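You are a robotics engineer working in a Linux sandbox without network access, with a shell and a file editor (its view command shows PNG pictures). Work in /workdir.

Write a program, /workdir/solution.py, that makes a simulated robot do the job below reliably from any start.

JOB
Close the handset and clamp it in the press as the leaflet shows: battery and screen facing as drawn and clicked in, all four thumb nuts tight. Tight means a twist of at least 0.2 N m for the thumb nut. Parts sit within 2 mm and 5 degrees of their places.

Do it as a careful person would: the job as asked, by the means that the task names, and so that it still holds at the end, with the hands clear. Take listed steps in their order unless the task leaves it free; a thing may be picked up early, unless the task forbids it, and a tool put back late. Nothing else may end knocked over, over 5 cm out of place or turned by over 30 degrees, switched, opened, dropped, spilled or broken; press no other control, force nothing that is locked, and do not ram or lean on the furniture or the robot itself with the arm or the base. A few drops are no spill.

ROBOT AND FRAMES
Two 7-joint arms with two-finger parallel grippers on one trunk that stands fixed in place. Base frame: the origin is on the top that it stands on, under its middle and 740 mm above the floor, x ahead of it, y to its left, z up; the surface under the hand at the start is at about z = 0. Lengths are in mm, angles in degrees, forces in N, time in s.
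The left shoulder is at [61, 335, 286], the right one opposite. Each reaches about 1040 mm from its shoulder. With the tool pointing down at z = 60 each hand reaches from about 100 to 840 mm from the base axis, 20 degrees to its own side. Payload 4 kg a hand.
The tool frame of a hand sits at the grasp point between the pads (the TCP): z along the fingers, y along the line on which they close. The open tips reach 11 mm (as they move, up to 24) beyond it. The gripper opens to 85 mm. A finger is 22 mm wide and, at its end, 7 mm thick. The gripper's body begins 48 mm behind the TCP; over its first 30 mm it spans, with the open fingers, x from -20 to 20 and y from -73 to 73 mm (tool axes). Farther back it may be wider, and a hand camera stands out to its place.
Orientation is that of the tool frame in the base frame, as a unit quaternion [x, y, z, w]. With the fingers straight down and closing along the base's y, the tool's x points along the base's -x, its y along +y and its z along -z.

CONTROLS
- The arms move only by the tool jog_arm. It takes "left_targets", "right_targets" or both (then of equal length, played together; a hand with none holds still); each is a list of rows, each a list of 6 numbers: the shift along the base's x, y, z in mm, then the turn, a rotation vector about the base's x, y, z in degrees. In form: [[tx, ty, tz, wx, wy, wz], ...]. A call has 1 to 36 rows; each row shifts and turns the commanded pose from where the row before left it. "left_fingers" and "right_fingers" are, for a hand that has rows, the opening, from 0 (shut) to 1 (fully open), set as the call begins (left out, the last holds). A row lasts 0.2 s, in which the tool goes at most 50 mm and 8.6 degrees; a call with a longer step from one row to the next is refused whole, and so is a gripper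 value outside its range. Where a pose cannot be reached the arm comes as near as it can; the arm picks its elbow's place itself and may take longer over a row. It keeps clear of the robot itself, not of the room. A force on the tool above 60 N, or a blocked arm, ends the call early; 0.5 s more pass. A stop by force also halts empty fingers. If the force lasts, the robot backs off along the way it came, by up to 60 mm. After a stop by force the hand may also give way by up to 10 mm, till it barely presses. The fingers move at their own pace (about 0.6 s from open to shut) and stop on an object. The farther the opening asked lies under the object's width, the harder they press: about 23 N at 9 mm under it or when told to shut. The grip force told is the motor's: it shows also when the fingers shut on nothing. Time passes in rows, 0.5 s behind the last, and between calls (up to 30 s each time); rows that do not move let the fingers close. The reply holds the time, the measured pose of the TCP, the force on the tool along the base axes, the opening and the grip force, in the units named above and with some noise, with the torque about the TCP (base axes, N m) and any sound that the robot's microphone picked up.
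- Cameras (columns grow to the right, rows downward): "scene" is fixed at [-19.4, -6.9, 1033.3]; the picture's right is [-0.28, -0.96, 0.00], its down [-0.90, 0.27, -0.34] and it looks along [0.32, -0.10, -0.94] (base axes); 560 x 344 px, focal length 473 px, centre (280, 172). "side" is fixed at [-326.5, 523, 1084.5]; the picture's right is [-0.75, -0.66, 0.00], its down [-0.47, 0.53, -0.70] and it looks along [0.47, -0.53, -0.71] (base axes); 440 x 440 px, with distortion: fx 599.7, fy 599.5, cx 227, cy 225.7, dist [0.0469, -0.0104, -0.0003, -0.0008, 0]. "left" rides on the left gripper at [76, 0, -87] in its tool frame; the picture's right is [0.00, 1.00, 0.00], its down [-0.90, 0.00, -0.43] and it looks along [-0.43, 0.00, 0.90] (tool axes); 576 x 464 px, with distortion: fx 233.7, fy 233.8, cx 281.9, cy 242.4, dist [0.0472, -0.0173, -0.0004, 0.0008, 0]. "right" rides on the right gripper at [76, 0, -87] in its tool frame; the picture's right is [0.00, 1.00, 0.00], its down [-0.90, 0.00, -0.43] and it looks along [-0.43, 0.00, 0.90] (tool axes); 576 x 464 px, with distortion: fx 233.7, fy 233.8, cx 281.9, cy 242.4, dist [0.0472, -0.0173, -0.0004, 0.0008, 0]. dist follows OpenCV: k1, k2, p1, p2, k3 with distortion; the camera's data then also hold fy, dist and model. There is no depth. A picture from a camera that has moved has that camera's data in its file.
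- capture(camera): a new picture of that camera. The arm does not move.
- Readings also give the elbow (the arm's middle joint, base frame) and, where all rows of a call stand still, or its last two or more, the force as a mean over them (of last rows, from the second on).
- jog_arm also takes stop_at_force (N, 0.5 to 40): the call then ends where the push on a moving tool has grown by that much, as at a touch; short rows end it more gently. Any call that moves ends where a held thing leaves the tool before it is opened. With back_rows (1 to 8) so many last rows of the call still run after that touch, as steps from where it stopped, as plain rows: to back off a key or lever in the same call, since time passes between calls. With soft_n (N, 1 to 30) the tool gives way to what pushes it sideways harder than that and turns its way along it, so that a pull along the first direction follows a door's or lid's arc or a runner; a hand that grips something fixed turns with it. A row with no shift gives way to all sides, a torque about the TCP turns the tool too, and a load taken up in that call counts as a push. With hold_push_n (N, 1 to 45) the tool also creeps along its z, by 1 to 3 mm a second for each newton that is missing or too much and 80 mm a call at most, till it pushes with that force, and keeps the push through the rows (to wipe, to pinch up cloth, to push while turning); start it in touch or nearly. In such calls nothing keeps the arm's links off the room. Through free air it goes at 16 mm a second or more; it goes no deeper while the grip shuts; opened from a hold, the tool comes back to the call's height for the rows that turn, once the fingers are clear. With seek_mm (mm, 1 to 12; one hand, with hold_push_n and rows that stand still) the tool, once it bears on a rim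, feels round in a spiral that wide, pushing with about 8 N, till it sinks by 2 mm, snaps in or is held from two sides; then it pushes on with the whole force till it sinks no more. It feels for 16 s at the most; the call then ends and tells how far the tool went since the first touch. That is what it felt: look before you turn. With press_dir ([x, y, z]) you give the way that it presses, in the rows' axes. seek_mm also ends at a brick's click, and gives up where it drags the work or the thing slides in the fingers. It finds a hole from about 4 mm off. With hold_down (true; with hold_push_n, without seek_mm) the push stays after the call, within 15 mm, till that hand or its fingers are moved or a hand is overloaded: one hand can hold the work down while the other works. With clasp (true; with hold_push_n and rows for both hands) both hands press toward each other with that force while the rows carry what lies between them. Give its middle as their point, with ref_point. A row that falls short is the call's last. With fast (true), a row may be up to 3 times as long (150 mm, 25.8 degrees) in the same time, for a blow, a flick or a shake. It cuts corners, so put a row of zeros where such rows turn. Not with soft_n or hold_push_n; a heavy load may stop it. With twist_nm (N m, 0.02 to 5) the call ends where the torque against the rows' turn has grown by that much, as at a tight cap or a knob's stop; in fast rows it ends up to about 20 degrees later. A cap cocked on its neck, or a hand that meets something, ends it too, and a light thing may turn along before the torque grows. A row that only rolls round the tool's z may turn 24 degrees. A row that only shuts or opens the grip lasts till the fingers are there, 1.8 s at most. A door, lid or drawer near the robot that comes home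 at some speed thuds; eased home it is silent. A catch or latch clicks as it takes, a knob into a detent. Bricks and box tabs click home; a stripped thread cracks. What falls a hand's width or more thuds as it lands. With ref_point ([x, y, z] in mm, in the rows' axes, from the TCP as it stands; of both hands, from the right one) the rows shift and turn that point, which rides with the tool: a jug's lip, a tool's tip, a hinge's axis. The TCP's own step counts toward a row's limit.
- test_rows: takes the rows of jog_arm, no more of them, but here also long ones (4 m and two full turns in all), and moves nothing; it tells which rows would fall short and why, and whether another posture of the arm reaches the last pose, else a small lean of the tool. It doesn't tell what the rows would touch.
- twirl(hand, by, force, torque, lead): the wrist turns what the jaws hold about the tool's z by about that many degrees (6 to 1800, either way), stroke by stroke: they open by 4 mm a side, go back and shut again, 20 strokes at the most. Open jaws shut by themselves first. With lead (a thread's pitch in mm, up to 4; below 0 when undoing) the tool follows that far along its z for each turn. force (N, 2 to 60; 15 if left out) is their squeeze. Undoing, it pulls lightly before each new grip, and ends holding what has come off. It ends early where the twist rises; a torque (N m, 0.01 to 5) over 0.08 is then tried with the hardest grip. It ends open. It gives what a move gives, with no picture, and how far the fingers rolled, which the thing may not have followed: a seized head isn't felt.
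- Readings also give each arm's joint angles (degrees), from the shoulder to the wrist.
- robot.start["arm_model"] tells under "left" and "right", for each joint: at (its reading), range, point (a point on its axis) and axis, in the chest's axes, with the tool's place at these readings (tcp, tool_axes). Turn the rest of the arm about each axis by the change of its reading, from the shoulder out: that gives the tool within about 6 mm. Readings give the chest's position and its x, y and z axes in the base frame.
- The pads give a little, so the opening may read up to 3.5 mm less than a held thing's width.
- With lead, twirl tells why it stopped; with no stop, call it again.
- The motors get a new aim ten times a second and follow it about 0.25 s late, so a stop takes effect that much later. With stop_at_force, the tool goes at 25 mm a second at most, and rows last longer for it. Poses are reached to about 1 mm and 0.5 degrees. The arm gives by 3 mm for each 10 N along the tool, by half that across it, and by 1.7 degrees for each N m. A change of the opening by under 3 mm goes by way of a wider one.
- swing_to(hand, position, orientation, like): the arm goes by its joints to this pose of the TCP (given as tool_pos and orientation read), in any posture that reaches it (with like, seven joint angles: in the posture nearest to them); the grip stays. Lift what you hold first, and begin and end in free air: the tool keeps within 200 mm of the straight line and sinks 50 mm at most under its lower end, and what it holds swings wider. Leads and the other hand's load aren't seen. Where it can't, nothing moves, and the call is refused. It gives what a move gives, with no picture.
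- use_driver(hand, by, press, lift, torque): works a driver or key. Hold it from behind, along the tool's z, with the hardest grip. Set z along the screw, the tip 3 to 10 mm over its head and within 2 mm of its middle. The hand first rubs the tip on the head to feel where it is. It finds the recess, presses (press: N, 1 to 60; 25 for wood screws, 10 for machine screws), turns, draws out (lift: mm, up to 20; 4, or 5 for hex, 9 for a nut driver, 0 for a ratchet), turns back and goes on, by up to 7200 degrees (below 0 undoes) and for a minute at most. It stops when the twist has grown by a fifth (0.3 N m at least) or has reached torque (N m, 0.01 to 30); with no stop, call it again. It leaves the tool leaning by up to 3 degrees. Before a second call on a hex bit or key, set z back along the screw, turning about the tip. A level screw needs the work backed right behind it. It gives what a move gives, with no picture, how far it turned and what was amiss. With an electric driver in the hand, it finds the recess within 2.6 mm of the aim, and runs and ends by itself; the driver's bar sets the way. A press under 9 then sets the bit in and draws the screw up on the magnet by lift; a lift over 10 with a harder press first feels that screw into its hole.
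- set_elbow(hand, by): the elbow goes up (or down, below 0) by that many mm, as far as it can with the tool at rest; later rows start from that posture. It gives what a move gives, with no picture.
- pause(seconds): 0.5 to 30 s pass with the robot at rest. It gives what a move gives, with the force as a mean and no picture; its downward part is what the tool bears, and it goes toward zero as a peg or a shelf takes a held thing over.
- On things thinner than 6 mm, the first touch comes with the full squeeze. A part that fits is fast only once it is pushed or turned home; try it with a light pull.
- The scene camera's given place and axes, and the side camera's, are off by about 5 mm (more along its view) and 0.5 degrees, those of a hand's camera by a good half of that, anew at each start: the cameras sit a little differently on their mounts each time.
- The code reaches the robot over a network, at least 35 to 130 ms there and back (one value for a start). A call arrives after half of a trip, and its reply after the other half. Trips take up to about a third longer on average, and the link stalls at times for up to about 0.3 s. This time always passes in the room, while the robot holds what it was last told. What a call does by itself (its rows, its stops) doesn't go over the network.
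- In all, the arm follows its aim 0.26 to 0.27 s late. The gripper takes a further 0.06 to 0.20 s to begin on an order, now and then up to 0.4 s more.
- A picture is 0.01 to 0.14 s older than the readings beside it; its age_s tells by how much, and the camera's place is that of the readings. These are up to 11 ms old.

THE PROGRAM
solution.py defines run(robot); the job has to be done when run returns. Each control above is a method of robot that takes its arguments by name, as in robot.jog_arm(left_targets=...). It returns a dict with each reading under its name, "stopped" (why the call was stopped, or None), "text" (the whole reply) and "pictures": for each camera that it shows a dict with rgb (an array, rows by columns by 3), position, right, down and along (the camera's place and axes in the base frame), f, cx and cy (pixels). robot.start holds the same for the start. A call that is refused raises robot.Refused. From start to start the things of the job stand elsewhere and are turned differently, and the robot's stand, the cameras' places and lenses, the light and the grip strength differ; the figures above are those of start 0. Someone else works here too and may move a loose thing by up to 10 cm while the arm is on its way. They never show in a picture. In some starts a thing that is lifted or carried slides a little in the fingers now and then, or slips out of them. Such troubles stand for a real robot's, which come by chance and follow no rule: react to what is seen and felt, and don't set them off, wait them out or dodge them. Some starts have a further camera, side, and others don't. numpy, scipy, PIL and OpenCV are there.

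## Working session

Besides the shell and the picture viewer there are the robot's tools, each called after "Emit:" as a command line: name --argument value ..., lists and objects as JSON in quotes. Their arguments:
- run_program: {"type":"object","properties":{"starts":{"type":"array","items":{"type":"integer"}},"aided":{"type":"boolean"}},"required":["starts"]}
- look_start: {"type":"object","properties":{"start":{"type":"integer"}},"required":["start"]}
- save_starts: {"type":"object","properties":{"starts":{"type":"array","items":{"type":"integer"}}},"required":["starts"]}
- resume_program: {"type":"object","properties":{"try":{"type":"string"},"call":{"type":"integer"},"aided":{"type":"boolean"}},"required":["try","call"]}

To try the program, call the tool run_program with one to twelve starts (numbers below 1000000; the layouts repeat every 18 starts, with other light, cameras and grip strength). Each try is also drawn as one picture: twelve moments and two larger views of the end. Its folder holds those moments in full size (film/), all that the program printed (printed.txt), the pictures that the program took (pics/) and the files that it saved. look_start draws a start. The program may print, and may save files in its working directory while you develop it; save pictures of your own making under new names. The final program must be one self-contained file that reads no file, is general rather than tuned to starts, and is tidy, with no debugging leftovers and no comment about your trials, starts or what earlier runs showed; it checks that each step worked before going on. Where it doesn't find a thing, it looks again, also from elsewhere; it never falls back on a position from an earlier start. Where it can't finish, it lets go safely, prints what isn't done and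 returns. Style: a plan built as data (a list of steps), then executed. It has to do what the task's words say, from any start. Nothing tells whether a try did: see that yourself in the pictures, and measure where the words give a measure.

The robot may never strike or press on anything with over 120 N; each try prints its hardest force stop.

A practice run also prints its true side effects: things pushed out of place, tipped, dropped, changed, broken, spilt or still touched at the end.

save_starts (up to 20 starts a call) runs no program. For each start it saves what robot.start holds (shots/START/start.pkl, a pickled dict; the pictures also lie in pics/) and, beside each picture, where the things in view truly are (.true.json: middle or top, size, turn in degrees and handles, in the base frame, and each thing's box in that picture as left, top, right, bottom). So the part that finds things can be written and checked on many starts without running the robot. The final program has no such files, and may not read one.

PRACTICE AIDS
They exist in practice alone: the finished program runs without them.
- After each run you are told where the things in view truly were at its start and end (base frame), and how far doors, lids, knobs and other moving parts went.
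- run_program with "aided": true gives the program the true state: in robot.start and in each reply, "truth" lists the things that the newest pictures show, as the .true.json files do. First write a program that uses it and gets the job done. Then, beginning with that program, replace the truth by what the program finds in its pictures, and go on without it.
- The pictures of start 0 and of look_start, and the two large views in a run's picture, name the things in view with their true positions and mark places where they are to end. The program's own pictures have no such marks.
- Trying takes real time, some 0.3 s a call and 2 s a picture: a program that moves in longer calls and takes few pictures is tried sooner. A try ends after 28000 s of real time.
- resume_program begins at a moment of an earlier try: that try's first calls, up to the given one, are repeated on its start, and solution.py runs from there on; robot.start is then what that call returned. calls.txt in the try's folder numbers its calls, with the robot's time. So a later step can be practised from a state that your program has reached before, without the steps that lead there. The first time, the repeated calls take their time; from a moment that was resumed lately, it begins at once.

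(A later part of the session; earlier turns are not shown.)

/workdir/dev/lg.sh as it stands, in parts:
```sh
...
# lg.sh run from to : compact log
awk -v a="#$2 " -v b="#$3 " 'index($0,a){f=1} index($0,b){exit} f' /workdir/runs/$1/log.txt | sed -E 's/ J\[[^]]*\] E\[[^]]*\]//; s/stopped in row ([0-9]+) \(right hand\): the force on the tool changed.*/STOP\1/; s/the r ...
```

Emit:
run_program --starts '[72,73,74,75,76,77,78,79,80,81,82,83]' --aided true

```text
start 72: the program ran to its end; ended at 1118 s after 673 calls; force stops 0; side effects: none; picture: runs/046_start72/film.png
truly, at the start (base frame, mm): press base middle [345.0, -105.0, 25.0], turned -90.0 degrees; blue silicone pad middle [278.0, 20.0, 16.0], turned -87.0 degrees; red silicone pad middle [420.0, 118.0, 17.0], turned -87.0 degrees; open handset middle [425.0, 28.0, 17.0], turned -87.0 degrees; press plate middle [403.0, -300.0, 22.0], turned -99.0 degrees; stop sleeve middle [262.0, -195.0, 15.0], turned -117.0 degrees; stop sleeve middle [194.0, -283.0, 7.0], turned 82.0 degrees; stop sleeve middle [286.0, -304.0, 15.0], turned 47.0 degrees; stop sleeve middle [447.0, -417.0, 10.0], turned -161.0 degrees; long battery middle [342.0, 188.0, 16.0], turned -87.0 degrees; new screen middle [273.0, 110.0, 16.0], turned -87.0 degrees; thumb nut middle [225.0, -401.0, 13.0], turned 144.0 degrees; thumb nut middle [106.0, -137.0, 8.0], turned -44.0 degrees; thumb nut middle [169.0, -84.0, 8.0], turned 9.0 degrees; thumb nut middle [147.0, -311.0, 8.0], turned 63.0 degrees; parts board middle [353.0, -295.0, 3.0], turned -90.0 degrees
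truly, at the end (base frame, mm): press base middle [345.0, -105.0, 25.0], turned -90.0 degrees; blue silicone pad middle [345.0, -105.0, 18.0], turned -90.0 degrees; red silicone pad middle [345.0, -105.0, 32.0], turned -90.0 degrees; open handset middle [345.0, -104.0, 23.0], turned -90.0 degrees; press plate middle [403.0, -300.0, 22.0], turned -99.0 degrees; stop sleeve middle [262.0, -195.0, 15.0], turned -117.0 degrees; stop sleeve middle [194.0, -283.0, 7.0], turned 82.0 degrees; stop sleeve middle [286.0, -304.0, 15.0], turned 47.0 degrees; stop sleeve middle [447.0, -417.0, 10.0], turned -161.0 degrees; long battery middle [341.0, -113.0, 24.0], turned -89.0 degrees; new screen middle [345.0, -104.0, 28.0], turned -90.0 degrees; thumb nut middle [293.0, -153.0, 56.0], turned 144.0 degrees; thumb nut middle [293.0, -57.0, 56.0], turned 55.0 degrees; thumb nut middle [397.0, -57.0, 56.0], turned -155.0 degrees; thumb nut middle [107.0, -139.0, 12.0], turned 89.0 degrees; grey cloth tray middle [350.0, -640.0, 15.0], turned -90.0 degrees

start 73: the program ran to its end; ended at 1377 s after 782 calls; force stops 0; side effects: sp nut3 is still touched; picture: runs/046_start73/film.png
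truly, at the start (base frame, mm): press base middle [295.0, -155.0, 25.0], turned -90.0 degrees; blue silicone pad middle [140.0, -23.0, 16.0], turned -89.0 degrees; red silicone pad middle [285.0, 70.0, 17.0], turned -89.0 degrees; open handset middle [287.0, -20.0, 17.0], turned -89.0 degrees; press plate middle [357.0, -336.0, 22.0], turned -109.0 degrees; stop sleeve middle [129.0, -162.0, 10.0], turned 15.0 degrees; stop sleeve middle [221.0, -403.0, 15.0], turned 93.0 degrees; stop sleeve middle [3.0, -433.0, 10.0], turned -37.0 degrees; stop sleeve middle [80.0, -445.0, 10.0], turned -30.0 degrees; long battery middle [210.0, 144.0, 16.0], turned -89.0 degrees; new screen middle [138.0, 67.0, 16.0], turned -89.0 degrees; thumb nut middle [196.0, -306.0, 13.0], turned 46.0 degrees; thumb nut middle [119.0, -200.0, 8.0], turned 176.0 degrees; thumb nut middle [417.0, -179.0, 8.0], turned -142.0 degrees; thumb nut middle [364.0, -465.0, 8.0], turned 108.0 degrees; leaflet middle [564.0, -155.0, 133.0], turned -90.0 degrees
truly, at the end (base frame, mm): press base middle [289.0, -158.0, 25.0], turned -92.0 degrees; blue silicone pad middle [289.0, -158.0, 18.0], turned -92.0 degrees; red silicone pad middle [289.0, -158.0, 32.0], turned -92.0 degrees; open handset middle [289.0, -158.0, 23.0], turned -92.0 degrees; press plate middle [358.0, -336.0, 22.0], turned -108.0 degrees; stop sleeve middle [129.0, -162.0, 10.0], turned 15.0 degrees; stop sleeve middle [222.0, -404.0, 15.0], turned 93.0 degrees; stop sleeve middle [3.0, -433.0, 10.0], turned -37.0 degrees; long battery middle [285.0, -167.0, 24.0], turned -92.0 degrees; new screen middle [289.0, -158.0, 28.0], turned -92.0 degrees; thumb nut middle [315.0, -422.0, 13.0], turned 9.0 degrees; thumb nut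 middle [235.0, -205.0, 56.0], turned -110.0 degrees; thumb nut middle [343.0, -112.0, 56.0], turned 150.0 degrees; thumb nut middle [363.0, -439.0, 66.0], turned 123.0 degrees; parts board middle [304.0, -346.0, 3.0], turned -90.0 degrees; grey cloth tray middle [300.0, -690.0, 15.0], turned -90.0 degrees

start 74: the program ran to its end; ended at 949 s after 560 calls; force stops 0; side effects: none; picture: runs/046_start74/film.png
truly, at the start (base frame, mm): press base middle [345.0, -105.0, 25.0], turned -90.0 degrees; blue silicone pad middle [280.0, 15.0, 16.0], turned -90.0 degrees; red silicone pad middle [427.0, 105.0, 17.0], turned -90.0 degrees; open handset middle [427.0, 15.0, 17.0], turned -90.0 degrees; press plate middle [423.0, -290.0, 22.0], turned -90.0 degrees; stop sleeve middle [465.0, -101.0, 10.0], turned -85.0 degrees; stop sleeve middle [345.0, -384.0, 15.0], turned -23.0 degrees; stop sleeve middle [188.0, -134.0, 10.0], turned 162.0 degrees; stop sleeve middle [231.0, -89.0, 10.0], turned 86.0 degrees; long battery middle [353.0, 180.0, 16.0], turned -90.0 degrees; new screen middle [280.0, 105.0, 16.0], turned -90.0 degrees; thumb nut middle [152.0, -236.0, 8.0], turned 83.0 degrees; thumb nut middle [117.0, -103.0, 8.0], turned -161.0 degrees; thumb nut middle [185.0, -82.0, 8.0], turned 17.0 degrees; thumb nut middle [240.0, -293.0, 13.0], turned -108.0 degrees; parts board middle [353.0, -295.0, 3.0], turned -90.0 degrees
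truly, at the end (base frame, mm):

start 75: the program ran to its end; ended at 1376 s after 785 calls; force stops 0; side effects: none; picture: runs/046_start75/film.png
truly, at the start (base frame, mm): press base middle [345.0, -105.0, 25.0], turned -90.0 degrees; blue silicone pad middle [280.0, 15.0, 16.0], turned -90.0 degrees; red silicone pad middle [427.0, 105.0, 17.0], turned -90.0 degrees; open handset middle [427.0, 15.0, 17.0], turned -90.0 degrees; press plate middle [423.0, -290.0, 22.0], turned -90.0 degrees; stop sleeve middle [309.0, -389.0, 15.0], turned -144.0 degrees; stop sleeve middle [194.0, -69.0, 10.0], turned 126.0 degrees; stop sleeve middle [108.0, -162.0, 10.0], turned 37.0 degrees; stop sleeve middle [155.0, -233.0, 10.0], turned 50.0 degrees; long battery middle [353.0, 180.0, 16.0], turned -90.0 degrees; new screen middle [280.0, 105.0, 16.0], turned -90.0 degrees; thumb nut middle [136.0, -87.0, 8.0], turned 127.0 degrees; thumb nut middle [481.0, -135.0, 8.0], turned -51.0 degrees; thumb nut middle [265.0, -414.0, 10.0], turned 17.0 degrees; thumb nut middle [90.0, -207.0, 8.0], turned 116.0 degrees; leaflet middle [614.0, -105.0, 133.0], turned -90.0 degrees
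truly, at the end (base frame, mm): press base middle [345.0, -105.0, 25.0], turned -90.0 degrees; blue silicone pad middle [345.0, -105.0, 18.0], turned -90.0 degrees; red silicone pad middle [345.0, -105.0, 32.0], turned -90.0 degrees; open handset middle [345.0, -105.0, 23.0], turned -90.0 degrees; press plate middle [423.0, -290.0, 22.0], turned -90.0 degrees; stop sleeve middle [309.0, -389.0, 15.0], turned -144.0 degrees; stop sleeve middle [194.0, -69.0, 10.0], turned 126.0 degrees; stop sleeve middle [108.0, -162.0, 10.0], turned 37.0 degrees; stop sleeve middle [155.0, -233.0, 10.0], turned 50.0 degrees; long battery middle [341.0, -113.0, 24.0], turned -90.0 degrees; new screen middle [345.0, -105.0, 28.0], turned -90.0 degrees; thumb nut middle [140.0, -86.0, 12.0], turned -102.0 degrees; thumb nut middle [213.0, -119.0, 8.0], turned 164.0 degrees; thumb nut middle [397.0, -57.0, 56.0], turned 54.0 degrees; thumb nut middle [251.0, -169.0, 8.0], turned -140.0 degrees; grey cloth tray middle [350.0, -640.0, 15.0], turned -90.0 degrees

start 76: the program ran to its end; ended at 1087 s after 638 calls; force stops 0; side effects: none; picture: runs/046_start76/film.png
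truly, at the start (base frame, mm): press base middle [345.0, -105.0, 25.0], turned -90.0 degrees; blue silicone pad middle [239.0, 31.0, 16.0], turned -89.0 degrees; red silicone pad middle [384.0, 123.0, 17.0], turned -89.0 degrees; open handset middle [386.0, 33.0, 17.0], turned -89.0 degrees; press plate middle [423.0, -290.0, 22.0], turned -90.0 degrees; stop sleeve middle [187.0, -47.0, 10.0], turned -109.0 degrees; stop sleeve middle [218.0, -87.0, 10.0], turned -148.0 degrees; stop sleeve middle [184.0, -322.0, 10.0], turned 92.0 degrees; stop sleeve middle [114.0, -391.0, 10.0], turned -77.0 degrees; long battery middle [309.0, 197.0, 16.0], turned -89.0 degrees; new screen middle [237.0, 121.0, 16.0], turned -89.0 degrees; thumb nut middle [304.0, -343.0, 13.0], turned -162.0 degrees; thumb nut middle [101.0, -176.0, 8.0], turned -21.0 degrees; thumb nut middle [296.0, -284.0, 13.0], turned -8.0 degrees; thumb nut middle [110.0, -115.0, 8.0], turned -92.0 degrees; leaflet middle [614.0, -105.0, 133.0], turned -90.0 degrees
truly, at the end (base frame, mm): press base middle [345.0, -105.0, 25.0], turned -90.0 degrees; blue silicone pad middle [345.0, -105.0, 18.0], turned -90.0 degrees; red silicone pad middle [345.0, -104.0, 32.0], turned -90.0 degrees; open handset middle [345.0, -104.0, 23.0], turned -90.0 degrees; press plate middle [423.0, -290.0, 22.0], turned -90.0 degrees; stop sleeve middle [187.0, -47.0, 10.0], turned -109.0 degrees; stop sleeve middle [218.0, -87.0, 10.0], turned -148.0 degrees; stop sleeve middle [184.0, -322.0, 10.0], turned 92.0 degrees; stop sleeve middle [114.0, -391.0, 10.0], turned -77.0 degrees; long battery middle [341.0, -113.0, 24.0], turned -90.0 degrees; new screen middle [345.0, -104.0, 28.0], turned -90.0 degrees;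 thumb nut middle [397.0, -57.0, 56.0], turned 113.0 degrees; thumb nut middle [293.0, -57.0, 56.0], turned 95.0 degrees; thumb nut middle [293.0, -153.0, 56.0], turned -121.0 degrees; thumb nut middle [257.0, -83.0, 12.0], turned 89.0 degrees; grey cloth tray middle [350.0, -640.0, 15.0], turned -90.0 degrees

start 77: the program ran to its end; ended at 1510 s after 861 calls; force stops 0; side effects: none; picture: runs/046_start77/film.png
truly, at the start (base frame, mm): press base middle [295.0, -55.0, 25.0], turned -90.0 degrees; blue silicone pad middle [226.0, 69.0, 16.0], turned -88.0 degrees; red silicone pad middle [371.0, 163.0, 17.0], turned -88.0 degrees; open handset middle [373.0, 73.0, 17.0], turned -88.0 degrees; press plate middle [373.0, -240.0, 22.0], turned -90.0 degrees; stop sleeve middle [98.0, -16.0, 10.0], turned -14.0 degrees; stop sleeve middle [408.0, -85.0, 10.0], turned -61.0 degrees; stop sleeve middle [161.0, -13.0, 10.0], turned -117.0 degrees; stop sleeve middle [195.0, -273.0, 15.0], turned 61.0 degrees; long battery middle [295.0, 236.0, 16.0], turned -88.0 degrees; new screen middle [224.0, 159.0, 16.0], turned -88.0 degrees; thumb nut middle [21.0, -216.0, 8.0], turned -57.0 degrees; thumb nut middle [109.0, -118.0, 8.0], turned 86.0 degrees; thumb nut middle [109.0, -239.0, 8.0], turned -14.0 degrees; thumb nut middle [252.0, -253.0, 13.0], turned 84.0 degrees; leaflet middle [564.0, -55.0, 133.0], turned -90.0 degrees
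truly, at the end (base frame, mm): press base middle [295.0, -56.0, 25.0], turned -91.0 degrees; blue silicone pad middle [295.0, -56.0, 18.0], turned -90.0 degrees; red silicone pad middle [294.0, -56.0, 32.0], turned -91.0 degrees; open handset middle [294.0, -56.0, 23.0], turned -91.0 degrees; press plate middle [373.0, -240.0, 22.0], turned -90.0 degrees; stop sleeve middle [98.0, -16.0, 10.0], turned -14.0 degrees; stop sleeve middle [408.0, -85.0, 10.0], turned -61.0 degrees; stop sleeve middle [161.0, -13.0, 10.0], turned -117.0 degrees; stop sleeve middle [195.0, -273.0, 15.0], turned 61.0 degrees; long battery middle [290.0, -64.0, 24.0], turned -91.0 degrees; new screen middle [294.0, -56.0, 28.0], turned -91.0 degrees; thumb nut middle [242.0, -103.0, 56.0], turned -152.0 degrees; thumb nut middle [307.0, -14.0, 24.0], turned 113.0 degrees; thumb nut middle [226.0, 71.0, 26.0], turned 91.0 degrees; thumb nut middle [347.0, -8.0, 56.0], turned 23.0 degrees; parts board middle [303.0, -245.0, 3.0], turned -90.0 degrees

start 78: the program ran to its end; ended at 1278 s after 744 calls; force stops 0; side effects: none; picture: runs/046_start78/film.png
truly, at the start (base frame, mm): press base middle [295.0, -105.0, 25.0], turned -90.0 degrees; blue silicone pad middle [230.0, 15.0, 16.0], turned -90.0 degrees; red silicone pad middle [377.0, 105.0, 17.0], turned -90.0 degrees; open handset middle [377.0, 15.0, 17.0], turned -90.0 degrees; press plate middle [373.0, -290.0, 22.0], turned -90.0 degrees; stop sleeve middle [50.0, -52.0, 10.0], turned 142.0 degrees; stop sleeve middle [412.0, -373.0, 15.0], turned -28.0 degrees; stop sleeve middle [159.0, -103.0, 10.0], turned 167.0 degrees; stop sleeve middle [327.0, -387.0, 15.0], turned -56.0 degrees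; long battery middle [303.0, 180.0, 16.0], turned -90.0 degrees; new screen middle [230.0, 105.0, 16.0], turned -90.0 degrees; thumb nut middle [109.0, -201.0, 8.0], turned -159.0 degrees; thumb nut middle [83.0, -132.0, 8.0], turned -138.0 degrees; thumb nut middle [193.0, -237.0, 13.0], turned -34.0 degrees; thumb nut middle [118.0, -48.0, 8.0], turned 135.0 degrees; leaflet middle [567.0, -108.0, 133.0], turned -90.0 degrees
truly, at the end (base frame, mm): press base middle [295.0, -105.0, 25.0], turned -90.0 degrees; blue silicone pad middle [295.0, -105.0, 18.0], turned -90.0 degrees; red silicone pad middle [296.0, -105.0, 32.0], turned -90.0 degrees; open handset middle [296.0, -105.0, 23.0], turned -90.0 degrees; press plate middle [373.0, -290.0, 22.0], turned -90.0 degrees; stop sleeve middle [50.0, -52.0, 10.0], turned 142.0 degrees; stop sleeve middle [412.0, -373.0, 15.0], turned -28.0 degrees; stop sleeve middle [159.0, -104.0, 10.0], turned 168.0 degrees; stop sleeve middle [327.0, -387.0, 15.0], turned -56.0 degrees; long battery middle [292.0, -113.0, 24.0], turned -90.0 degrees; new screen middle [296.0, -105.0, 28.0], turned -90.0 degrees; thumb nut middle [243.0, -57.0, 56.0], turned -53.0 degrees; thumb nut middle [347.0, -57.0, 56.0], turned -22.0 degrees; thumb nut middle [244.0, -153.0, 56.0], turned 160.0 degrees; thumb nut middle [355.0, -26.0, 13.0], turned 155.0 degrees; grey cloth tray middle [300.0, -640.0, 15.0], turned -90.0 degrees

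start 79: the program ran to its end; ended at 1410 s after 851 calls; force stops 0; side effects: none; picture: runs/046_start79/film.png
truly, at the start (base frame, mm): press base middle [345.0, -405.0, 25.0], turned -90.0 degrees; blue silicone pad middle [266.0, -275.0, 16.0], turned -89.0 degrees; red silicone pad middle [412.0, -183.0, 17.0], turned -89.0 degrees; open handset middle [413.0, -273.0, 17.0], turned -89.0 degrees; press plate middle [423.0, -590.0, 22.0], turned -90.0 degrees; stop sleeve middle [464.0, -383.0, 10.0], turned 91.0 degrees; stop sleeve middle [148.0, -615.0, 10.0], turned 27.0 degrees; stop sleeve middle [178.0, -344.0, 10.0], turned -5.0 degrees; stop sleeve middle [392.0, -683.0, 15.0], turned 116.0 degrees; long battery middle [337.0, -109.0, 16.0], turned -89.0 degrees; new screen middle [265.0, -185.0, 16.0], turned -89.0 degrees; thumb nut middle [86.0, -688.0, 8.0], turned -174.0 degrees; thumb nut middle [222.0, -673.0, 13.0], turned 114.0 degrees; thumb nut middle [293.0, -560.0, 13.0], turned 93.0 degrees; thumb nut middle [177.0, -459.0, 8.0], turned 25.0 degrees; leaflet middle [574.0, 170.0, 133.0], turned -90.0 degrees
truly, at the end (base frame, mm): press base middle [345.0, -404.0, 25.0], turned -90.0 degrees; blue silicone pad middle [345.0, -404.0, 18.0], turned -90.0 degrees; red silicone pad middle [345.0, -404.0, 32.0], turned -90.0 degrees; open handset middle [345.0, -404.0, 23.0], turned -90.0 degrees; press plate middle [423.0, -590.0, 22.0], turned -90.0 degrees; stop sleeve middle [464.0, -383.0, 10.0], turned 91.0 degrees; stop sleeve middle [148.0, -615.0, 10.0], turned 27.0 degrees; stop sleeve middle [178.0, -344.0, 10.0], turned -5.0 degrees; stop sleeve middle [392.0, -683.0, 15.0], turned 116.0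 degrees; long battery middle [341.0, -413.0, 24.0], turned -90.0 degrees; new screen middle [345.0, -404.0, 28.0], turned -90.0 degrees; thumb nut middle [102.0, -604.0, 8.0], turned -58.0 degrees; thumb nut middle [397.0, -356.0, 56.0], turned 12.0 degrees; thumb nut middle [293.0, -356.0, 56.0], turned 54.0 degrees; thumb nut middle [293.0, -452.0, 56.0], turned -134.0 degrees; parts board middle [353.0, -595.0, 3.0], turned -90.0 degrees

start 80: the program ran to its end; ended at 1429 s after 791 calls; force stops 0; side effects: none; picture: runs/046_start80/film.png
truly, at the start (base frame, mm): press base middle [345.0, -55.0, 25.0], turned -90.0 degrees; blue silicone pad middle [253.0, 91.0, 16.0], turned -93.0 degrees; red silicone pad middle [405.0, 173.0, 17.0], turned -93.0 degrees; open handset middle [400.0, 83.0, 17.0], turned -93.0 degrees; press plate middle [370.0, -206.0, 22.0], turned 77.0 degrees; stop sleeve middle [98.0, -241.0, 10.0], turned -19.0 degrees; stop sleeve middle [367.0, -329.0, 15.0], turned -114.0 degrees; stop sleeve middle [145.0, -186.0, 10.0], turned -32.0 degrees; stop sleeve middle [108.0, -198.0, 10.0], turned -123.0 degrees; long battery middle [336.0, 252.0, 16.0], turned -93.0 degrees; new screen middle [259.0, 181.0, 16.0], turned -93.0 degrees; thumb nut middle [485.0, -133.0, 13.0], turned 114.0 degrees; thumb nut middle [260.0, -244.0, 13.0], turned -174.0 degrees; thumb nut middle [480.0, -9.0, 8.0], turned 100.0 degrees; thumb nut middle [171.0, -93.0, 8.0], turned 27.0 degrees; parts board middle [331.0, 159.0, 7.0], turned -93.0 degrees
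truly, at the end (base frame, mm): press base middle [345.0, -55.0, 25.0], turned -90.0 degrees; blue silicone pad middle [345.0, -55.0, 18.0], turned -90.0 degrees; red silicone pad middle [345.0, -54.0, 32.0], turned -90.0 degrees; open handset middle [345.0, -54.0, 23.0], turned -90.0 degrees; press plate middle [370.0, -206.0, 22.0], turned 77.0 degrees; stop sleeve middle [98.0, -241.0, 10.0], turned -19.0 degrees; stop sleeve middle [367.0, -329.0, 15.0], turned -114.0 degrees; stop sleeve middle [145.0, -186.0, 10.0], turned -32.0 degrees; stop sleeve middle [108.0, -198.0, 10.0], turned -123.0 degrees; long battery middle [341.0, -63.0, 24.0], turned -89.0 degrees; new screen middle [345.0, -54.0, 28.0], turned -90.0 degrees; thumb nut middle [205.0, 61.0, 18.0], turned 45.0 degrees; thumb nut middle [293.0, -7.0, 56.0], turned 37.0 degrees; thumb nut middle [397.0, -7.0, 56.0], turned 25.0 degrees; thumb nut middle [293.0, -103.0, 56.0], turned -90.0 degrees; grey cloth tray middle [350.0, -590.0, 15.0], turned -90.0 degrees

start 81: the program ran to its end; ended at 921 s after 580 calls; force stops 0; side effects: none; picture: runs/046_start81/film.png
truly, at the start (base frame, mm): press base middle [295.0, -55.0, 25.0], turned -90.0 degrees; blue silicone pad middle [206.0, 69.0, 16.0], turned -89.0 degrees; red silicone pad middle [351.0, 162.0, 17.0], turned -89.0 degrees; open handset middle [353.0, 72.0, 17.0], turned -89.0 degrees; press plate middle [373.0, -240.0, 22.0], turned -90.0 degrees; stop sleeve middle [437.0, -16.0, 10.0], turned -161.0 degrees; stop sleeve middle [432.0, -138.0, 15.0], turned 107.0 degrees; stop sleeve middle [269.0, -227.0, 15.0], turned 69.0 degrees; stop sleeve middle [21.0, -255.0, 10.0], turned -77.0 degrees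; long battery middle [275.0, 235.0, 16.0], turned -89.0 degrees; new screen middle [204.0, 159.0, 16.0], turned -89.0 degrees; thumb nut middle [419.0, -73.0, 8.0], turned -12.0 degrees; thumb nut middle [176.0, -91.0, 8.0], turned -89.0 degrees; thumb nut middle [94.0, -149.0, 8.0], turned 176.0 degrees; thumb nut middle [128.0, -52.0, 8.0], turned 150.0 degrees; leaflet middle [564.0, -55.0, 133.0], turned -90.0 degrees
truly, at the end (base frame, mm): press base middle [295.0, -55.0, 25.0], turned -90.0 degrees; blue silicone pad middle [295.0, -55.0, 18.0], turned -90.0 degrees; red silicone pad middle [295.0, -54.0, 32.0], turned -90.0 degrees; open handset middle [295.0, -55.0, 23.0], turned -90.0 degrees; press plate middle [373.0, -240.0, 22.0], turned -90.0 degrees; stop sleeve middle [437.0, -13.0, 10.0], turned -162.0 degrees; stop sleeve middle [432.0, -138.0, 15.0], turned 107.0 degrees; stop sleeve middle [269.0, -227.0, 15.0], turned 69.0 degrees; stop sleeve middle [21.0, -255.0, 10.0], turned -77.0 degrees; long battery middle [291.0, -63.0, 24.0], turned -90.0 degrees; new screen middle [295.0, -55.0, 28.0], turned -90.0 degrees; thumb nut middle [243.0, -7.0, 56.0], turned -179.0 degrees; thumb nut middle [347.0, -7.0, 56.0], turned -158.0 degrees; thumb nut middle [389.0, -47.0, 8.0], turned -16.0 degrees; thumb nut middle [243.0, -103.0, 56.0], turned -10.0 degrees; grey cloth tray middle [300.0, -590.0, 15.0], turned -90.0 degrees

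start 82: the program ran to its end; ended at 1235 s after 749 calls; force stops 0; side effects: none; picture: runs/046_start82/film.png
truly, at the start (base frame, mm): press base middle [345.0, -55.0, 25.0], turned -90.0 degrees; blue silicone pad middle [280.0, 65.0, 16.0], turned -90.0 degrees; red silicone pad middle [427.0, 155.0, 17.0], turned -90.0 degrees; open handset middle [427.0, 65.0, 17.0], turned -90.0 degrees; press plate middle [423.0, -240.0, 22.0], turned -90.0 degrees; stop sleeve middle [268.0, -214.0, 15.0], turned -164.0 degrees; stop sleeve middle [193.0, -94.0, 10.0], turned 41.0 degrees; stop sleeve middle [161.0, -57.0, 10.0], turned -142.0 degrees; stop sleeve middle [304.0, -260.0, 15.0], turned 113.0 degrees; long battery middle [353.0, 230.0, 16.0], turned -90.0 degrees; new screen middle [280.0, 155.0, 16.0], turned -90.0 degrees; thumb nut middle [475.0, -58.0, 8.0], turned 71.0 degrees; thumb nut middle [119.0, 39.0, 8.0], turned 62.0 degrees; thumb nut middle [256.0, -154.0, 13.0], turned 88.0 degrees; thumb nut middle [353.0, -336.0, 13.0], turned -125.0 degrees; leaflet middle [614.0, -55.0, 133.0], turned -90.0 degrees
truly, at the end (base frame, mm): press base middle [345.0, -55.0, 25.0], turned -90.0 degrees; blue silicone pad middle [345.0, -55.0, 18.0], turned -90.0 degrees; red silicone pad middle [345.0, -55.0, 33.0], turned -90.0 degrees; open handset middle [345.0, -55.0, 23.0], turned -90.0 degrees; press plate middle [423.0, -240.0, 22.0], turned -90.0 degrees; stop sleeve middle [268.0, -214.0, 15.0], turned -164.0 degrees; stop sleeve middle [193.0, -94.0, 10.0], turned 41.0 degrees; stop sleeve middle [161.0, -57.0, 10.0], turned -142.0 degrees; stop sleeve middle [304.0, -260.0, 15.0], turned 113.0 degrees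; long battery middle [341.0, -64.0, 24.0], turned -90.0 degrees; new screen middle [345.0, -55.0, 28.0], turned -90.0 degrees; thumb nut middle [503.0, 18.0, 12.0], turned 14.0 degrees; thumb nut middle [293.0, -103.0, 56.0], turned -161.0 degrees; thumb nut middle [397.0, -7.0, 56.0], turned -2.0 degrees; thumb nut middle [293.0, -7.0, 56.0], turned 38.0 degrees; grey cloth tray middle [350.0, -590.0, 15.0], turned -90.0 degrees

start 83: the program ran to its end; ended at 977 s after 632 calls; force stops 0; side effects: none; picture: runs/046_start83/film.png
truly, at the start (base frame, mm): press base middle [345.0, -105.0, 25.0], turned -90.0 degrees; blue silicone pad middle [240.0, 23.0, 16.0], turned -90.0 degrees; red silicone pad middle [387.0, 112.0, 17.0], turned -90.0 degrees; open handset middle [387.0, 22.0, 17.0], turned -90.0 degrees; press plate middle [417.0, -354.0, 22.0], turned 28.0 degrees; stop sleeve middle [108.0, -168.0, 10.0], turned 142.0 degrees; stop sleeve middle [390.0, -226.0, 15.0], turned 57.0 degrees; stop sleeve middle [241.0, -195.0, 15.0], turned -75.0 degrees; stop sleeve middle [438.0, -201.0, 15.0], turned 88.0 degrees; long battery middle [314.0, 188.0, 16.0], turned -90.0 degrees; new screen middle [240.0, 113.0, 16.0], turned -90.0 degrees; thumb nut middle [211.0, -84.0, 8.0], turned -36.0 degrees; thumb nut middle [302.0, -379.0, 13.0], turned -82.0 degrees; thumb nut middle [202.0, -412.0, 10.0], turned -138.0 degrees; thumb nut middle [110.0, -220.0, 8.0], turned 70.0 degrees; parts board middle [353.0, -295.0, 3.0], turned -90.0 degrees
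truly, at the end (base frame, mm): press base middle [343.0, -106.0, 25.0], turned -88.0 degrees; blue silicone pad middle [344.0, -106.0, 18.0], turned -88.0 degrees; red silicone pad middle [344.0, -106.0, 32.0], turned -88.0 degrees; open handset middle [344.0, -106.0, 23.0], turned -89.0 degrees; press plate middle [417.0, -354.0, 22.0], turned 28.0 degrees; stop sleeve middle [108.0, -168.0, 10.0], turned 142.0 degrees; stop sleeve middle [390.0, -226.0, 15.0], turned 57.0 degrees; stop sleeve middle [241.0, -195.0, 15.0], turned -75.0 degrees; stop sleeve middle [438.0, -201.0, 15.0], turned 88.0 degrees; long battery middle [340.0, -114.0, 24.0], turned -88.0 degrees; new screen middle [344.0, -106.0, 28.0], turned -88.0 degrees; thumb nut middle [394.0, -57.0, 56.0], turned -29.0 degrees; thumb nut middle [287.0, -207.0, 17.0], turned 79.0 degrees; thumb nut middle [290.0, -59.0, 56.0], turned -157.0 degrees; thumb nut middle [293.0, -155.0, 56.0], turned -35.0 degrees; grey cloth tray middle [350.0, -640.0, 15.0], turned -90.0 degrees
```

```bash
cd /workdir/runs; for s in 72 73 74 75 76 77 78 79 80 81 82 83; do echo "== $s"; grep -E "^(DROPPED|LANDED|PRINT|FAILED|TIME|END|@ set_aside)" 046_start$s/log.txt | grep -v "test drop" | sed -E 's/ yaw .*//; s/ cpu.*//; s/start nut: //; s/thumb nut/nut/; s/^PRINT/P/; s/^LANDED/L/; s/^DROPPED/D/; s/@ set_aside/ASIDE/' | uniq | tr '\n' '|' | cut -c1-1500; echo; done
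```

```text
== 72
D nut at [-13.6  40.  108.1]|L nut [-8.6 43.5 24. ] tilt 0|ASIDE |D nut at [-67.7 -39.7 114. ]|L nut [-120.6 -131.5   17. ] tilt 90|ASIDE |D nut at [-130.3   30.5   92.5]|L nut [-52.6 -48.5  56. ] tilt 0|L nut [-120.6 -131.5   17. ] tilt 90|L nut [-205.6  141.5   12. ] tilt 90|ASIDE |END|

== 73
D nut at [ 52.   47.9 120.2]|L nut [121.3 -24.5   8. ] tilt 0|L nut [17.3 78.5  8. ] tilt 180|ASIDE |D nut at [  39.3 -244.3   86.2]|L nut [  19.3 -266.5   13. ] tilt 180|L nut [17.3 78.5  8. ] tilt 180|P the nut is not where it was seen|L nut [  19.3 -266.6   13. ] tilt 180|L nut [17.3 78.4  8. ] tilt 180|P the part slipped out of the fingers|L nut [  19.1 -266.5   13. ] tilt 180|L nut [-209.9  -81.5    8. ] tilt 0|L nut [17.1 78.5  8. ] tilt 180|ASIDE |D nut at [  53.  -244.5   82.5]|L nut [  25.5 -263.9   13. ] tilt 180|L nut [  73.5 -281.9   17. ] tilt 90|TIME UP|

== 74
D nut at [-54.8  35.9  98.1]|L nut [-27.5  71.6  16. ] tilt 109|ASIDE |D nut at [-95.4 -18.8 102.1]|L nut [-26.5  71.6  16. ] tilt 108|L nut [-114.5  -35.4    8. ] tilt 180|ASIDE |P there is no clear way for the hand|FAILED nut|END|

== 75
D blue pad at [-0.5 -0.  85.8]|L blue silicone pad [-0.4 -0.3 18. ] tilt 0|D screen at [-44.3 139.4  83.1]|L new screen [-39.4 130.7  16. ] tilt 0|D nut at [-78.7  33.1  98.5]|L nut [-62.4  87.7  17. ] tilt 90|L nut [ -80.4 -309.3   10. ] tilt 37|P the part slipped out of the fingers|L nut [-62.4  87.7  17. ] tilt 90|L nut [147.6  46.7   8. ] tilt 180|L nut [ -80.4 -309.3   10. ] tilt 37|ASIDE |D nut at [-74.5 -38.7 113.8]|L nut [-62.4  87.7  17. ] tilt 90|L nut [147.6  46.7   8. ] tilt 180|L nut [-94.4 -64.3   8. ] tilt 180|ASIDE |P the nut did not come to rest where it should|L nut [-208.6   18.5   12. ] tilt 90|L nut [-56.6  15.5 138. ] tilt 135|L nut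 [-94.6 -64.5   8. ] tilt 180|P the nut did not come to rest where it should|L nut [-208.5   19.7   12. ] tilt 90|L nut [-57.5  15.7 139. ] tilt 134|L nut [-94.5 -64.3   8. ] tilt 180|P the nut did not come to rest where it should|L nut [-207.6   19.6   12. ] tilt 90|L nut [-58.6  14.6 139. ] tilt 135|L nut [-94.6 -64.4   8. ] tilt 180|P the nut did not come to rest where it should|L nut [-207.6   19.6   12. ] tilt 90|L nut [-57.6  15.6 140. ] tilt 135|L nut [-94.6 -64.4   8. ] tilt 180|P the nut did not come to rest where it should|FAILED nut|END|

== 76
D nut at [ 26.9 -31.  109. ]|L nut [ 32.4 -14.5  42. ] tilt 1|D nut at [-88.5 -39.  110.1]|L nut [-87.6  21.3  12. ] tilt 90|ASIDE |D nut at [-46.5 -76.4 102.7]|L nut [  -6.6 -134.7   18. ] tilt 74|L nut [-51.6 -48.7  56. ] tilt 0|L nut [-87.6  21.3  12. ] tilt 90|ASIDE |END|

== 77
D battery at [-2.9 76.  92. ]|L long battery [-4.  58.7 18. ] tilt 0|P click the battery in: the fingers met something on their way down|L long battery [-4.  58.7 18. ] tilt 0|P click the battery in: the fingers met something on their way down|L long battery [-4.  58.7 18. ] tilt 0|ASIDE |D screen at [-3.2  8.5 94.2]|L new screen [-2.   5.7 31. ] tilt 7|D nut at [ 53.2  49.4 120.3]|L nut [10.9 41.7 24. ] tilt 180|ASIDE |D nut at [-159.4  -56.5   83.8]|L nut [10.9 41.7 24. ] tilt 180|L nut [-168.1  -45.3    8. ] tilt 180|P the nut is not where it was seen|L nut [10.8 41.6 24. ] tilt 180|L nut [-168.2  -45.4    8. ] tilt 180|ASIDE |P no nut is to be seen within reach|TIME UP|

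== 78
D battery at [ 0.4 74.2 91.2]|L long battery [-4.  52.1 18. ] tilt 0|ASIDE |P click the battery in: no battery is to be seen within reach|L long battery [-65.  119.1  16. ] tilt 0|P click the battery in: the battery is not seen in its place|L long battery [-4.  -7.9 25. ] tilt 0|D red pad at [ 50.9 130.3  88.2]|L red silicone pad [ 46.9 130.   17. ] tilt 0|D nut at [ 51.9  48.1 119.9]|L nut [59.9 79.1 13. ] tilt 180|ASIDE |D nut at [-112.8    4.6   97.9]|L nut [-121.1   21.1    8. ] tilt 0|L nut [59.9 79.1 13. ] tilt 180|ASIDE |D nut at [-59.4  48.5 117.1]|L nut [-52.1  48.1  57. ] tilt 0|L nut [-51.1 -47.9  56. ] tilt 0|L nut [59.9 79.1 13. ] tilt 180|END|

== 79
P lay the open handset on the pad: the part slipped out of the fingers|L open handset [ 66.9 129.7  17. ] tilt 0|D nut at [ -3.9 -60.7  99.3]|L nut [ 10.9 -49.3  28. ] tilt 90|P the part slipped out of the fingers|L nut [ 10.9 -49.3  28. ] tilt 90|D nut at [-211.9 -230.2   84.6]|L nut [-243.6 -199.4    8. ] tilt 180|L nut [ 11.4 -48.4  28. ] tilt 90|ASIDE |P the part slipped out of the fingers|L nut [-243.6 -199.4    8. ] tilt 180|L nut [ 11.4 -48.4  28. ] tilt 90|L nut [ -56.6 -159.4   13. ] tilt 0|ASIDE |D nut at [-54.1 -77.3 113.8]|L nut [-243.6 -199.4    8. ] tilt 180|L nut [-51.6 -48.4  56. ] tilt 0|END|

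== 80
D open handset at [30.2 77.1 84.3]|L open handset [24.7 81.3 15. ] tilt 13|P lay the open handset on the pad: the open handset did not go down into its place|ASIDE |L open handset [-93.3 146.3  17. ] tilt 0|D screen at [ 0.1  0.3 95.9]|L new screen [-0.3 -0.7 29. ] tilt 0|D nut at [-94.   -8.3  92.2]|D nut at [-51.8 -47.9 119.5]|L nut [-140.3  115.3   18. ] tilt 90|ASIDE |D nut at [-58.5  43.2 117.9]|L nut [-140.3  115.3   18. ] tilt 90|L nut [-125.3    6.3    8. ] tilt 0|L nut [-52.3 -48.7  56. ] tilt 0|END|

== 81
D nut at [ 75.7  26.2 105.1]|L nut [141.3   4.8  12. ] tilt 90|D nut at [-95.1 -29.3 103. ]|L nut [141.3   4.8  12. ] tilt 90|ASIDE |D nut at [57.2  5.4 98. ]|L nut [141.3   4.8  12. ] tilt 90|L nut [52.3 47.8 56. ] tilt 0|L nut [94.3  7.8  8. ] tilt 180|L nut [-51.7 -48.2  56. ] tilt 0|ASIDE |END|

== 82
D open handset at [41.1 59.5 86.1]|L open handset [45.6 64.2 31. ] tilt 64|ASIDE |D screen at [-43.7 140.   83.5]|L new screen [-42.4 130.2  16. ] tilt 0|D nut at [ 71.8  35.3 109.7]|L nut [157.6  73.2  12. ] tilt 90|D nut at [ -12.6 -197.9   94.9]|L nut [157.5  73.3  12. ] tilt 90|L nut [ -33.5 -142.7   13. ] tilt 180|ASIDE |D nut at [-52.   48.  119.3]|L nut [157.5  73.3  12. ] tilt 90|L nut [-52.5 -47.7  56. ] tilt 0|L nut [-52.5  48.3  57. ] tilt 0|END|

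== 83
D nut at [-78.8  29.2  89.3]|L nut [-110.1   30.7    8. ] tilt 0|L nut [-143.1 -307.3   10. ] tilt 26|D nut at [-48.9 -79.  114.2]|L nut [ -58.1 -102.3   17. ] tilt 90|L nut [-143.1 -307.3   10. ] tilt 26|ASIDE |D nut at [-52.5  47.5 120.7]|L nut [ -58.1 -102.3   17. ] tilt 90|L nut [-52.1  47.7  57. ] tilt 0|L nut [-52.1 -48.3  56. ] tilt 0|P the part slipped out of the fingers|L nut [ -56.6 -100.9   17. ] tilt 90|L nut [-53.6  47.1  57. ] tilt 0|L nut [-50.6 -48.9  56. ] tilt 0|END|
```

```bash
cd /workdir/runs; F='s/ J\[[^]]*\] E\[[^]]*\]//; s/stopped in row ([0-9]+) \(right hand\): the force on the tool changed.*/STOP\1/; s/ cpu [0-9.]+$//; s/ Tz-?[0-9.]+//'
echo == 74; n=$(grep -n "no clear way" 046_start74/log.txt | head -1 | cut -d: -f1); sed -n "$((n-14)),$((n+12))p" 046_start74/log.txt | sed -E 's/ cpu [0-9.]+$//; s/ Tz-?[0-9.]+//' | grep -v "capture" | cut -c1-170
echo == 75; n=$(grep -n "did not come to rest" 046_start75/log.txt | head -1 | cut -d: -f1); sed -n "$((n-5)),$((n+3))p" 046_start75/log.txt | sed -E "$F" | cut -c1-150; head -$n 046_start75/log.txt | grep "^@    thumb" | tail -4
echo == 77; n=$(grep -n "no thumb nut is to be seen" 046_start77/log.txt | head -1 | cut -d: -f1); sed -n "$((n-22)),$((n+1))p" 046_start77/log.txt | sed -E "$F" | grep -v "pause\|capture" | cut -c1-150;  head -$n 046_start77/log.txt | grep "^@    thumb" | tail -3
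echo == 73; grep -n "^@ check_press" 046_start73/log.txt | sed -E 's/ slope.*//' | tail -9;  echo == 83; grep -n "^@ check_press" 046_start83/log.txt | sed -E 's/ slope.*//' | tail -5
```

```text
== 74
  #525 pause seco=0.5 t844/2467 [186.7, -127.8, 61.0] h165.1 tilt44.7 gap43.7 F[1 0 0] J[ 97  44 -14 140  64  52 -10] E[ 27 -43 586] 
@ confirm thumb nut at [ 231.7 -140.4    8.3] slope 0.0 err [ 0.7 -0.4  0.3] yaw 0.0 ttilt 180
  #527 jog_a targ=1 t845/2473 [222.8, -138.3, 52.1] h165.3 tilt44.9 gap43.7 F[ 0 -1  0] J[ 93  46 -10 143  74  49 -14] E[ 50 -28 577] 
  #528 jog_a targ=6 stop=6 t847/2474 [218.7, -137.2, 23.8] h165.6 tilt44.8 gap43.7 F[0 0 0] J[ 95  52  -9 143  80  47 -22] E[ 34   2 544] 
  #529 jog_a targ=1 t848/2475 [220.4, -136.9, 25.4] h165.2 tilt45.0 gap43.7 F[1 0 0] J[ 94  52  -9 142  78  48 -20] E[ 40  -2 549] 
  #530 jog_a targ=1 t849/2475 [220.3, -137.0, 26.2] h165.7 tilt45.4 gap43.7 F[ 0  1 -1] J[ 95  52  -9 142  79  48 -21] E[ 39  -1 543] 
  #531 jog_a targ=1 t849/2476 [220.8, -138.5, 25.3] h165.1 tilt44.8 gap43.7 F[ 0  0 -1] J[ 94  52  -9 142  80  47 -22] E[ 39  -2 550] 
  #532 jog_a targ=1 t850/2476 [221.2, -137.5, 25.6] h165.7 tilt44.9 gap43.7 F[1 0 1] J[ 94  52  -9 142  79  48 -21] E[ 40  -1 547] 
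  #533 jog_a targ=1 t851/2477 [220.0, -137.9, 25.7] h165.1 tilt44.8 gap43.7 F[-1  0  0] J[ 94  52  -9 142  79  47 -22] E[ 42   0 549] 
  #534 jog_a targ=1 t852/2477 [220.7, -136.5, 25.5] h165.2 tilt45.4 gap43.7 F[0 0 0] J[ 95  52  -9 142  78  48 -21] E[ 38   2 545] 
  #535 jog_a targ=1 fing=20 t853/2478 [220.6, -136.7, 25.5] h165.7 tilt45.5 gap23.8 F[-1  0  0] J[ 95  52  -9 142  79  48 -21] E[ 38   0 544] 
  #536 jog_a targ=2 t854/2480 [220.3, -136.2, 73.7] h165.7 tilt45.4 gap23.8 F[0 0 0] J[ 94  42 -11 143  69  51  -9] E[ 48 -52 599] 
@ pick 
SETBACK in set_aside there is no clear way for the hand
SETBACK in bring there is no clear way for the hand
PRINT start nut: there is no clear way for the hand
  #537 pause seco=1 t862/2513 [220.2, -136.4, 73.5] h165.7 tilt45.4 gap23.8 F[0 0 0] J[ 94  42 -11 143  69  51  -9] E[ 48 -52 599] 
  #538 jog_a targ=10 stop=10 t864/2515 [220.2, -137.2, 121.7] h165.2 tilt45.4 gap23.8 F[0 0 0] J[ 91  31 -14 142  60  56   5] E[  60 -111  647] 
@ recover 
  #539 pause seco=0.5 t865/2516 [220.2, -137.2, 121.6] h165.3 tilt45.4 gap23.8 F[ 0  1 -1] J[ 91  31 -14 142  60  56   5] E[  60 -111  647] 
@ check_press at [ 345.5 -104.6    8. ] slope 0.0 err [-0.5  0.4  0. ] yaw -0.0 ttilt 0
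SETBACK in set_aside there is no clear way for the hand
SETBACK in bring there is no clear way for the hand
PRINT start nut: there is no clear way for the hand
  #541 pause seco=1 t873/2543 [220.2, -137.2, 121.6] h165.3 tilt45.4 gap23.8 F[-1  0 -1] J[ 91  31 -14 142  60  56   5] E[  60 -111  647] 
== 75
  #692 jog_a targ=9 t1179/3130 [118.3, -86.8, 78.1] h177.0 tilt45.5 gap25.6 F[0 1 1] 
  #693 set_e by=300 t1181/3132 [117.9, -87.8, 78.5] h177.1 tilt45.5 gap25.6 F[0 0 0] 
  #694 jog_a targ=2 t1183/3133 [118.5, -88.2, 40.3] h177.1 tilt46.1 gap24.1 F[0 0 8] 
  #695 jog_a targ=10 stop=4 t1184/3134 [118.2, -87.8, 36.0] h176.8 tilt45.8 gap24.1 F[0 0 0] STOP3
@ lower short 20.1
SETBACK in set_aside the thumb nut did not come to rest where it should
SETBACK in bring the thumb nut did not come to rest where it should
PRINT start nut: the thumb nut did not come to rest where it should
  #696 pause seco=1 t1186/3134 [116.8, -88.1, 36.1] h176.9 tilt45.8 gap24.1 F[1 0 0] 
@    thumb nut [283.5 -16.7  17.4] slope 90 score 0.42 n20 cpu 114.4
@    thumb nut [493.9 -57.6   8.2] slope 3 score 0.67 n10
@    thumb nut [ 251.1 -168.4    7.5] slope 0 score 0.54 n21
@    thumb nut [283.2 -16.4  17.7] slope 90 score 0.38 n21 cpu 159.0
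== 77
  #778 jog_a targ=1 t1357/3201 [132.7, -89.7, 25.2] h71.5 tilt44.9 gap43.8 F[-1  0 -1] 
  #779 jog_a targ=1 t1358/3201 [132.0, -88.9, 25.3] h71.1 tilt44.9 gap43.8 F[ 0  0 -1] 
  #780 jog_a targ=1 fing=19 t1360/3202 [132.0, -88.9, 25.0] h70.9 tilt45.3 gap25.8 F[0 0 0] 
  #781 jog_a targ=2 t1361/3203 [132.6, -89.3, 73.4] h71.0 tilt45.2 gap25.8 F[0 0 0] 
@ pick 
  #782 jog_a targ=26 t1371/3216 [207.0, 69.1, 94.2] h-0.4 tilt45.2 gap25.8 F[0 0 0] 
  #783 jog_a targ=2 t1372/3217 [210.6, 69.2, 52.6] h0.2 tilt44.7 gap25.8 F[0 0 0] 
  #784 jog_a targ=9 stop=4 t1374/3218 [209.1, 69.5, 38.6] h0.2 tilt44.9 gap25.8 F[0 0 0] STOP7
@ lower short 8.2
  #785 jog_a targ=1 fing=34 t1375/3219 [209.0, 69.5, 38.5] h0.2 tilt44.8 gap33.6 F[ 0 -1  1] 
  #786 jog_a targ=2 t1376/3220 [208.7, 69.1, 86.6] h0.2 tilt44.7 gap33.6 F[ 0 -1  1] 
  #787 jog_a targ=18 fing=85 t1380/3222 [193.0, 105.0, 109.6] h135.4 tilt0.3 gap85.5 F[0 0 0] 
  #788 set_e by=300 t1382/3223 [193.3, 105.5, 109.1] h135.2 tilt0.4 gap85.5 F[-1  0  1] 
  #791 jog_a targ=10 fing=85 t1386/3226 [251.9, 113.0, 110.1] h59.9 tilt0.3 gap85.5 F[-1  0  0] 
  #794 jog_a targ=8 fing=85 t1390/3228 [276.2, 68.9, 110.4] h-0.3 tilt0.1 gap85.5 F[1 1 1] 
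@ set_aside 
SETBACK in pick no thumb nut is to be seen within reach
SETBACK in bring no thumb nut is to be seen within reach
@    thumb nut [  95.9 -215.5    7.5] slope 0 score 0.59 n6
@    thumb nut [ 128.6 -100.1    7.5] slope 0 score 0.58 n8
@    thumb nut [307.8 -12.4  23.5] slope 0 score 0.34 n7
== 73
226:@ check_press at [ 295.8 -154.6    8. ]
255:@ check_press at [ 295.8 -154.6    8. ]
288:@ check_press at [ 295.7 -154.5    8. ]
379:@ check_press at [ 295.7 -154.5    8. ]
440:@ check_press at [ 295.7 -154.5    8. ]
519:@ check_press at [ 295.7 -154.4    8. ]
613:@ check_press at [ 295.9 -154.5    8. ]
749:@ check_press at [ 289.5 -158.1    8. ]
854:@ check_press at [ 289.5 -158.1    8. ]
== 83
409:@ check_press at [ 345.1 -104.7    8. ]
438:@ check_press at [ 345.1 -104.7    8. ]
554:@ check_press at [ 345.1 -104.7    8. ]
620:@ check_press at [ 345.1 -104.7    8. ]
771:@ check_press at [ 343.6 -106.1    8. ]
```

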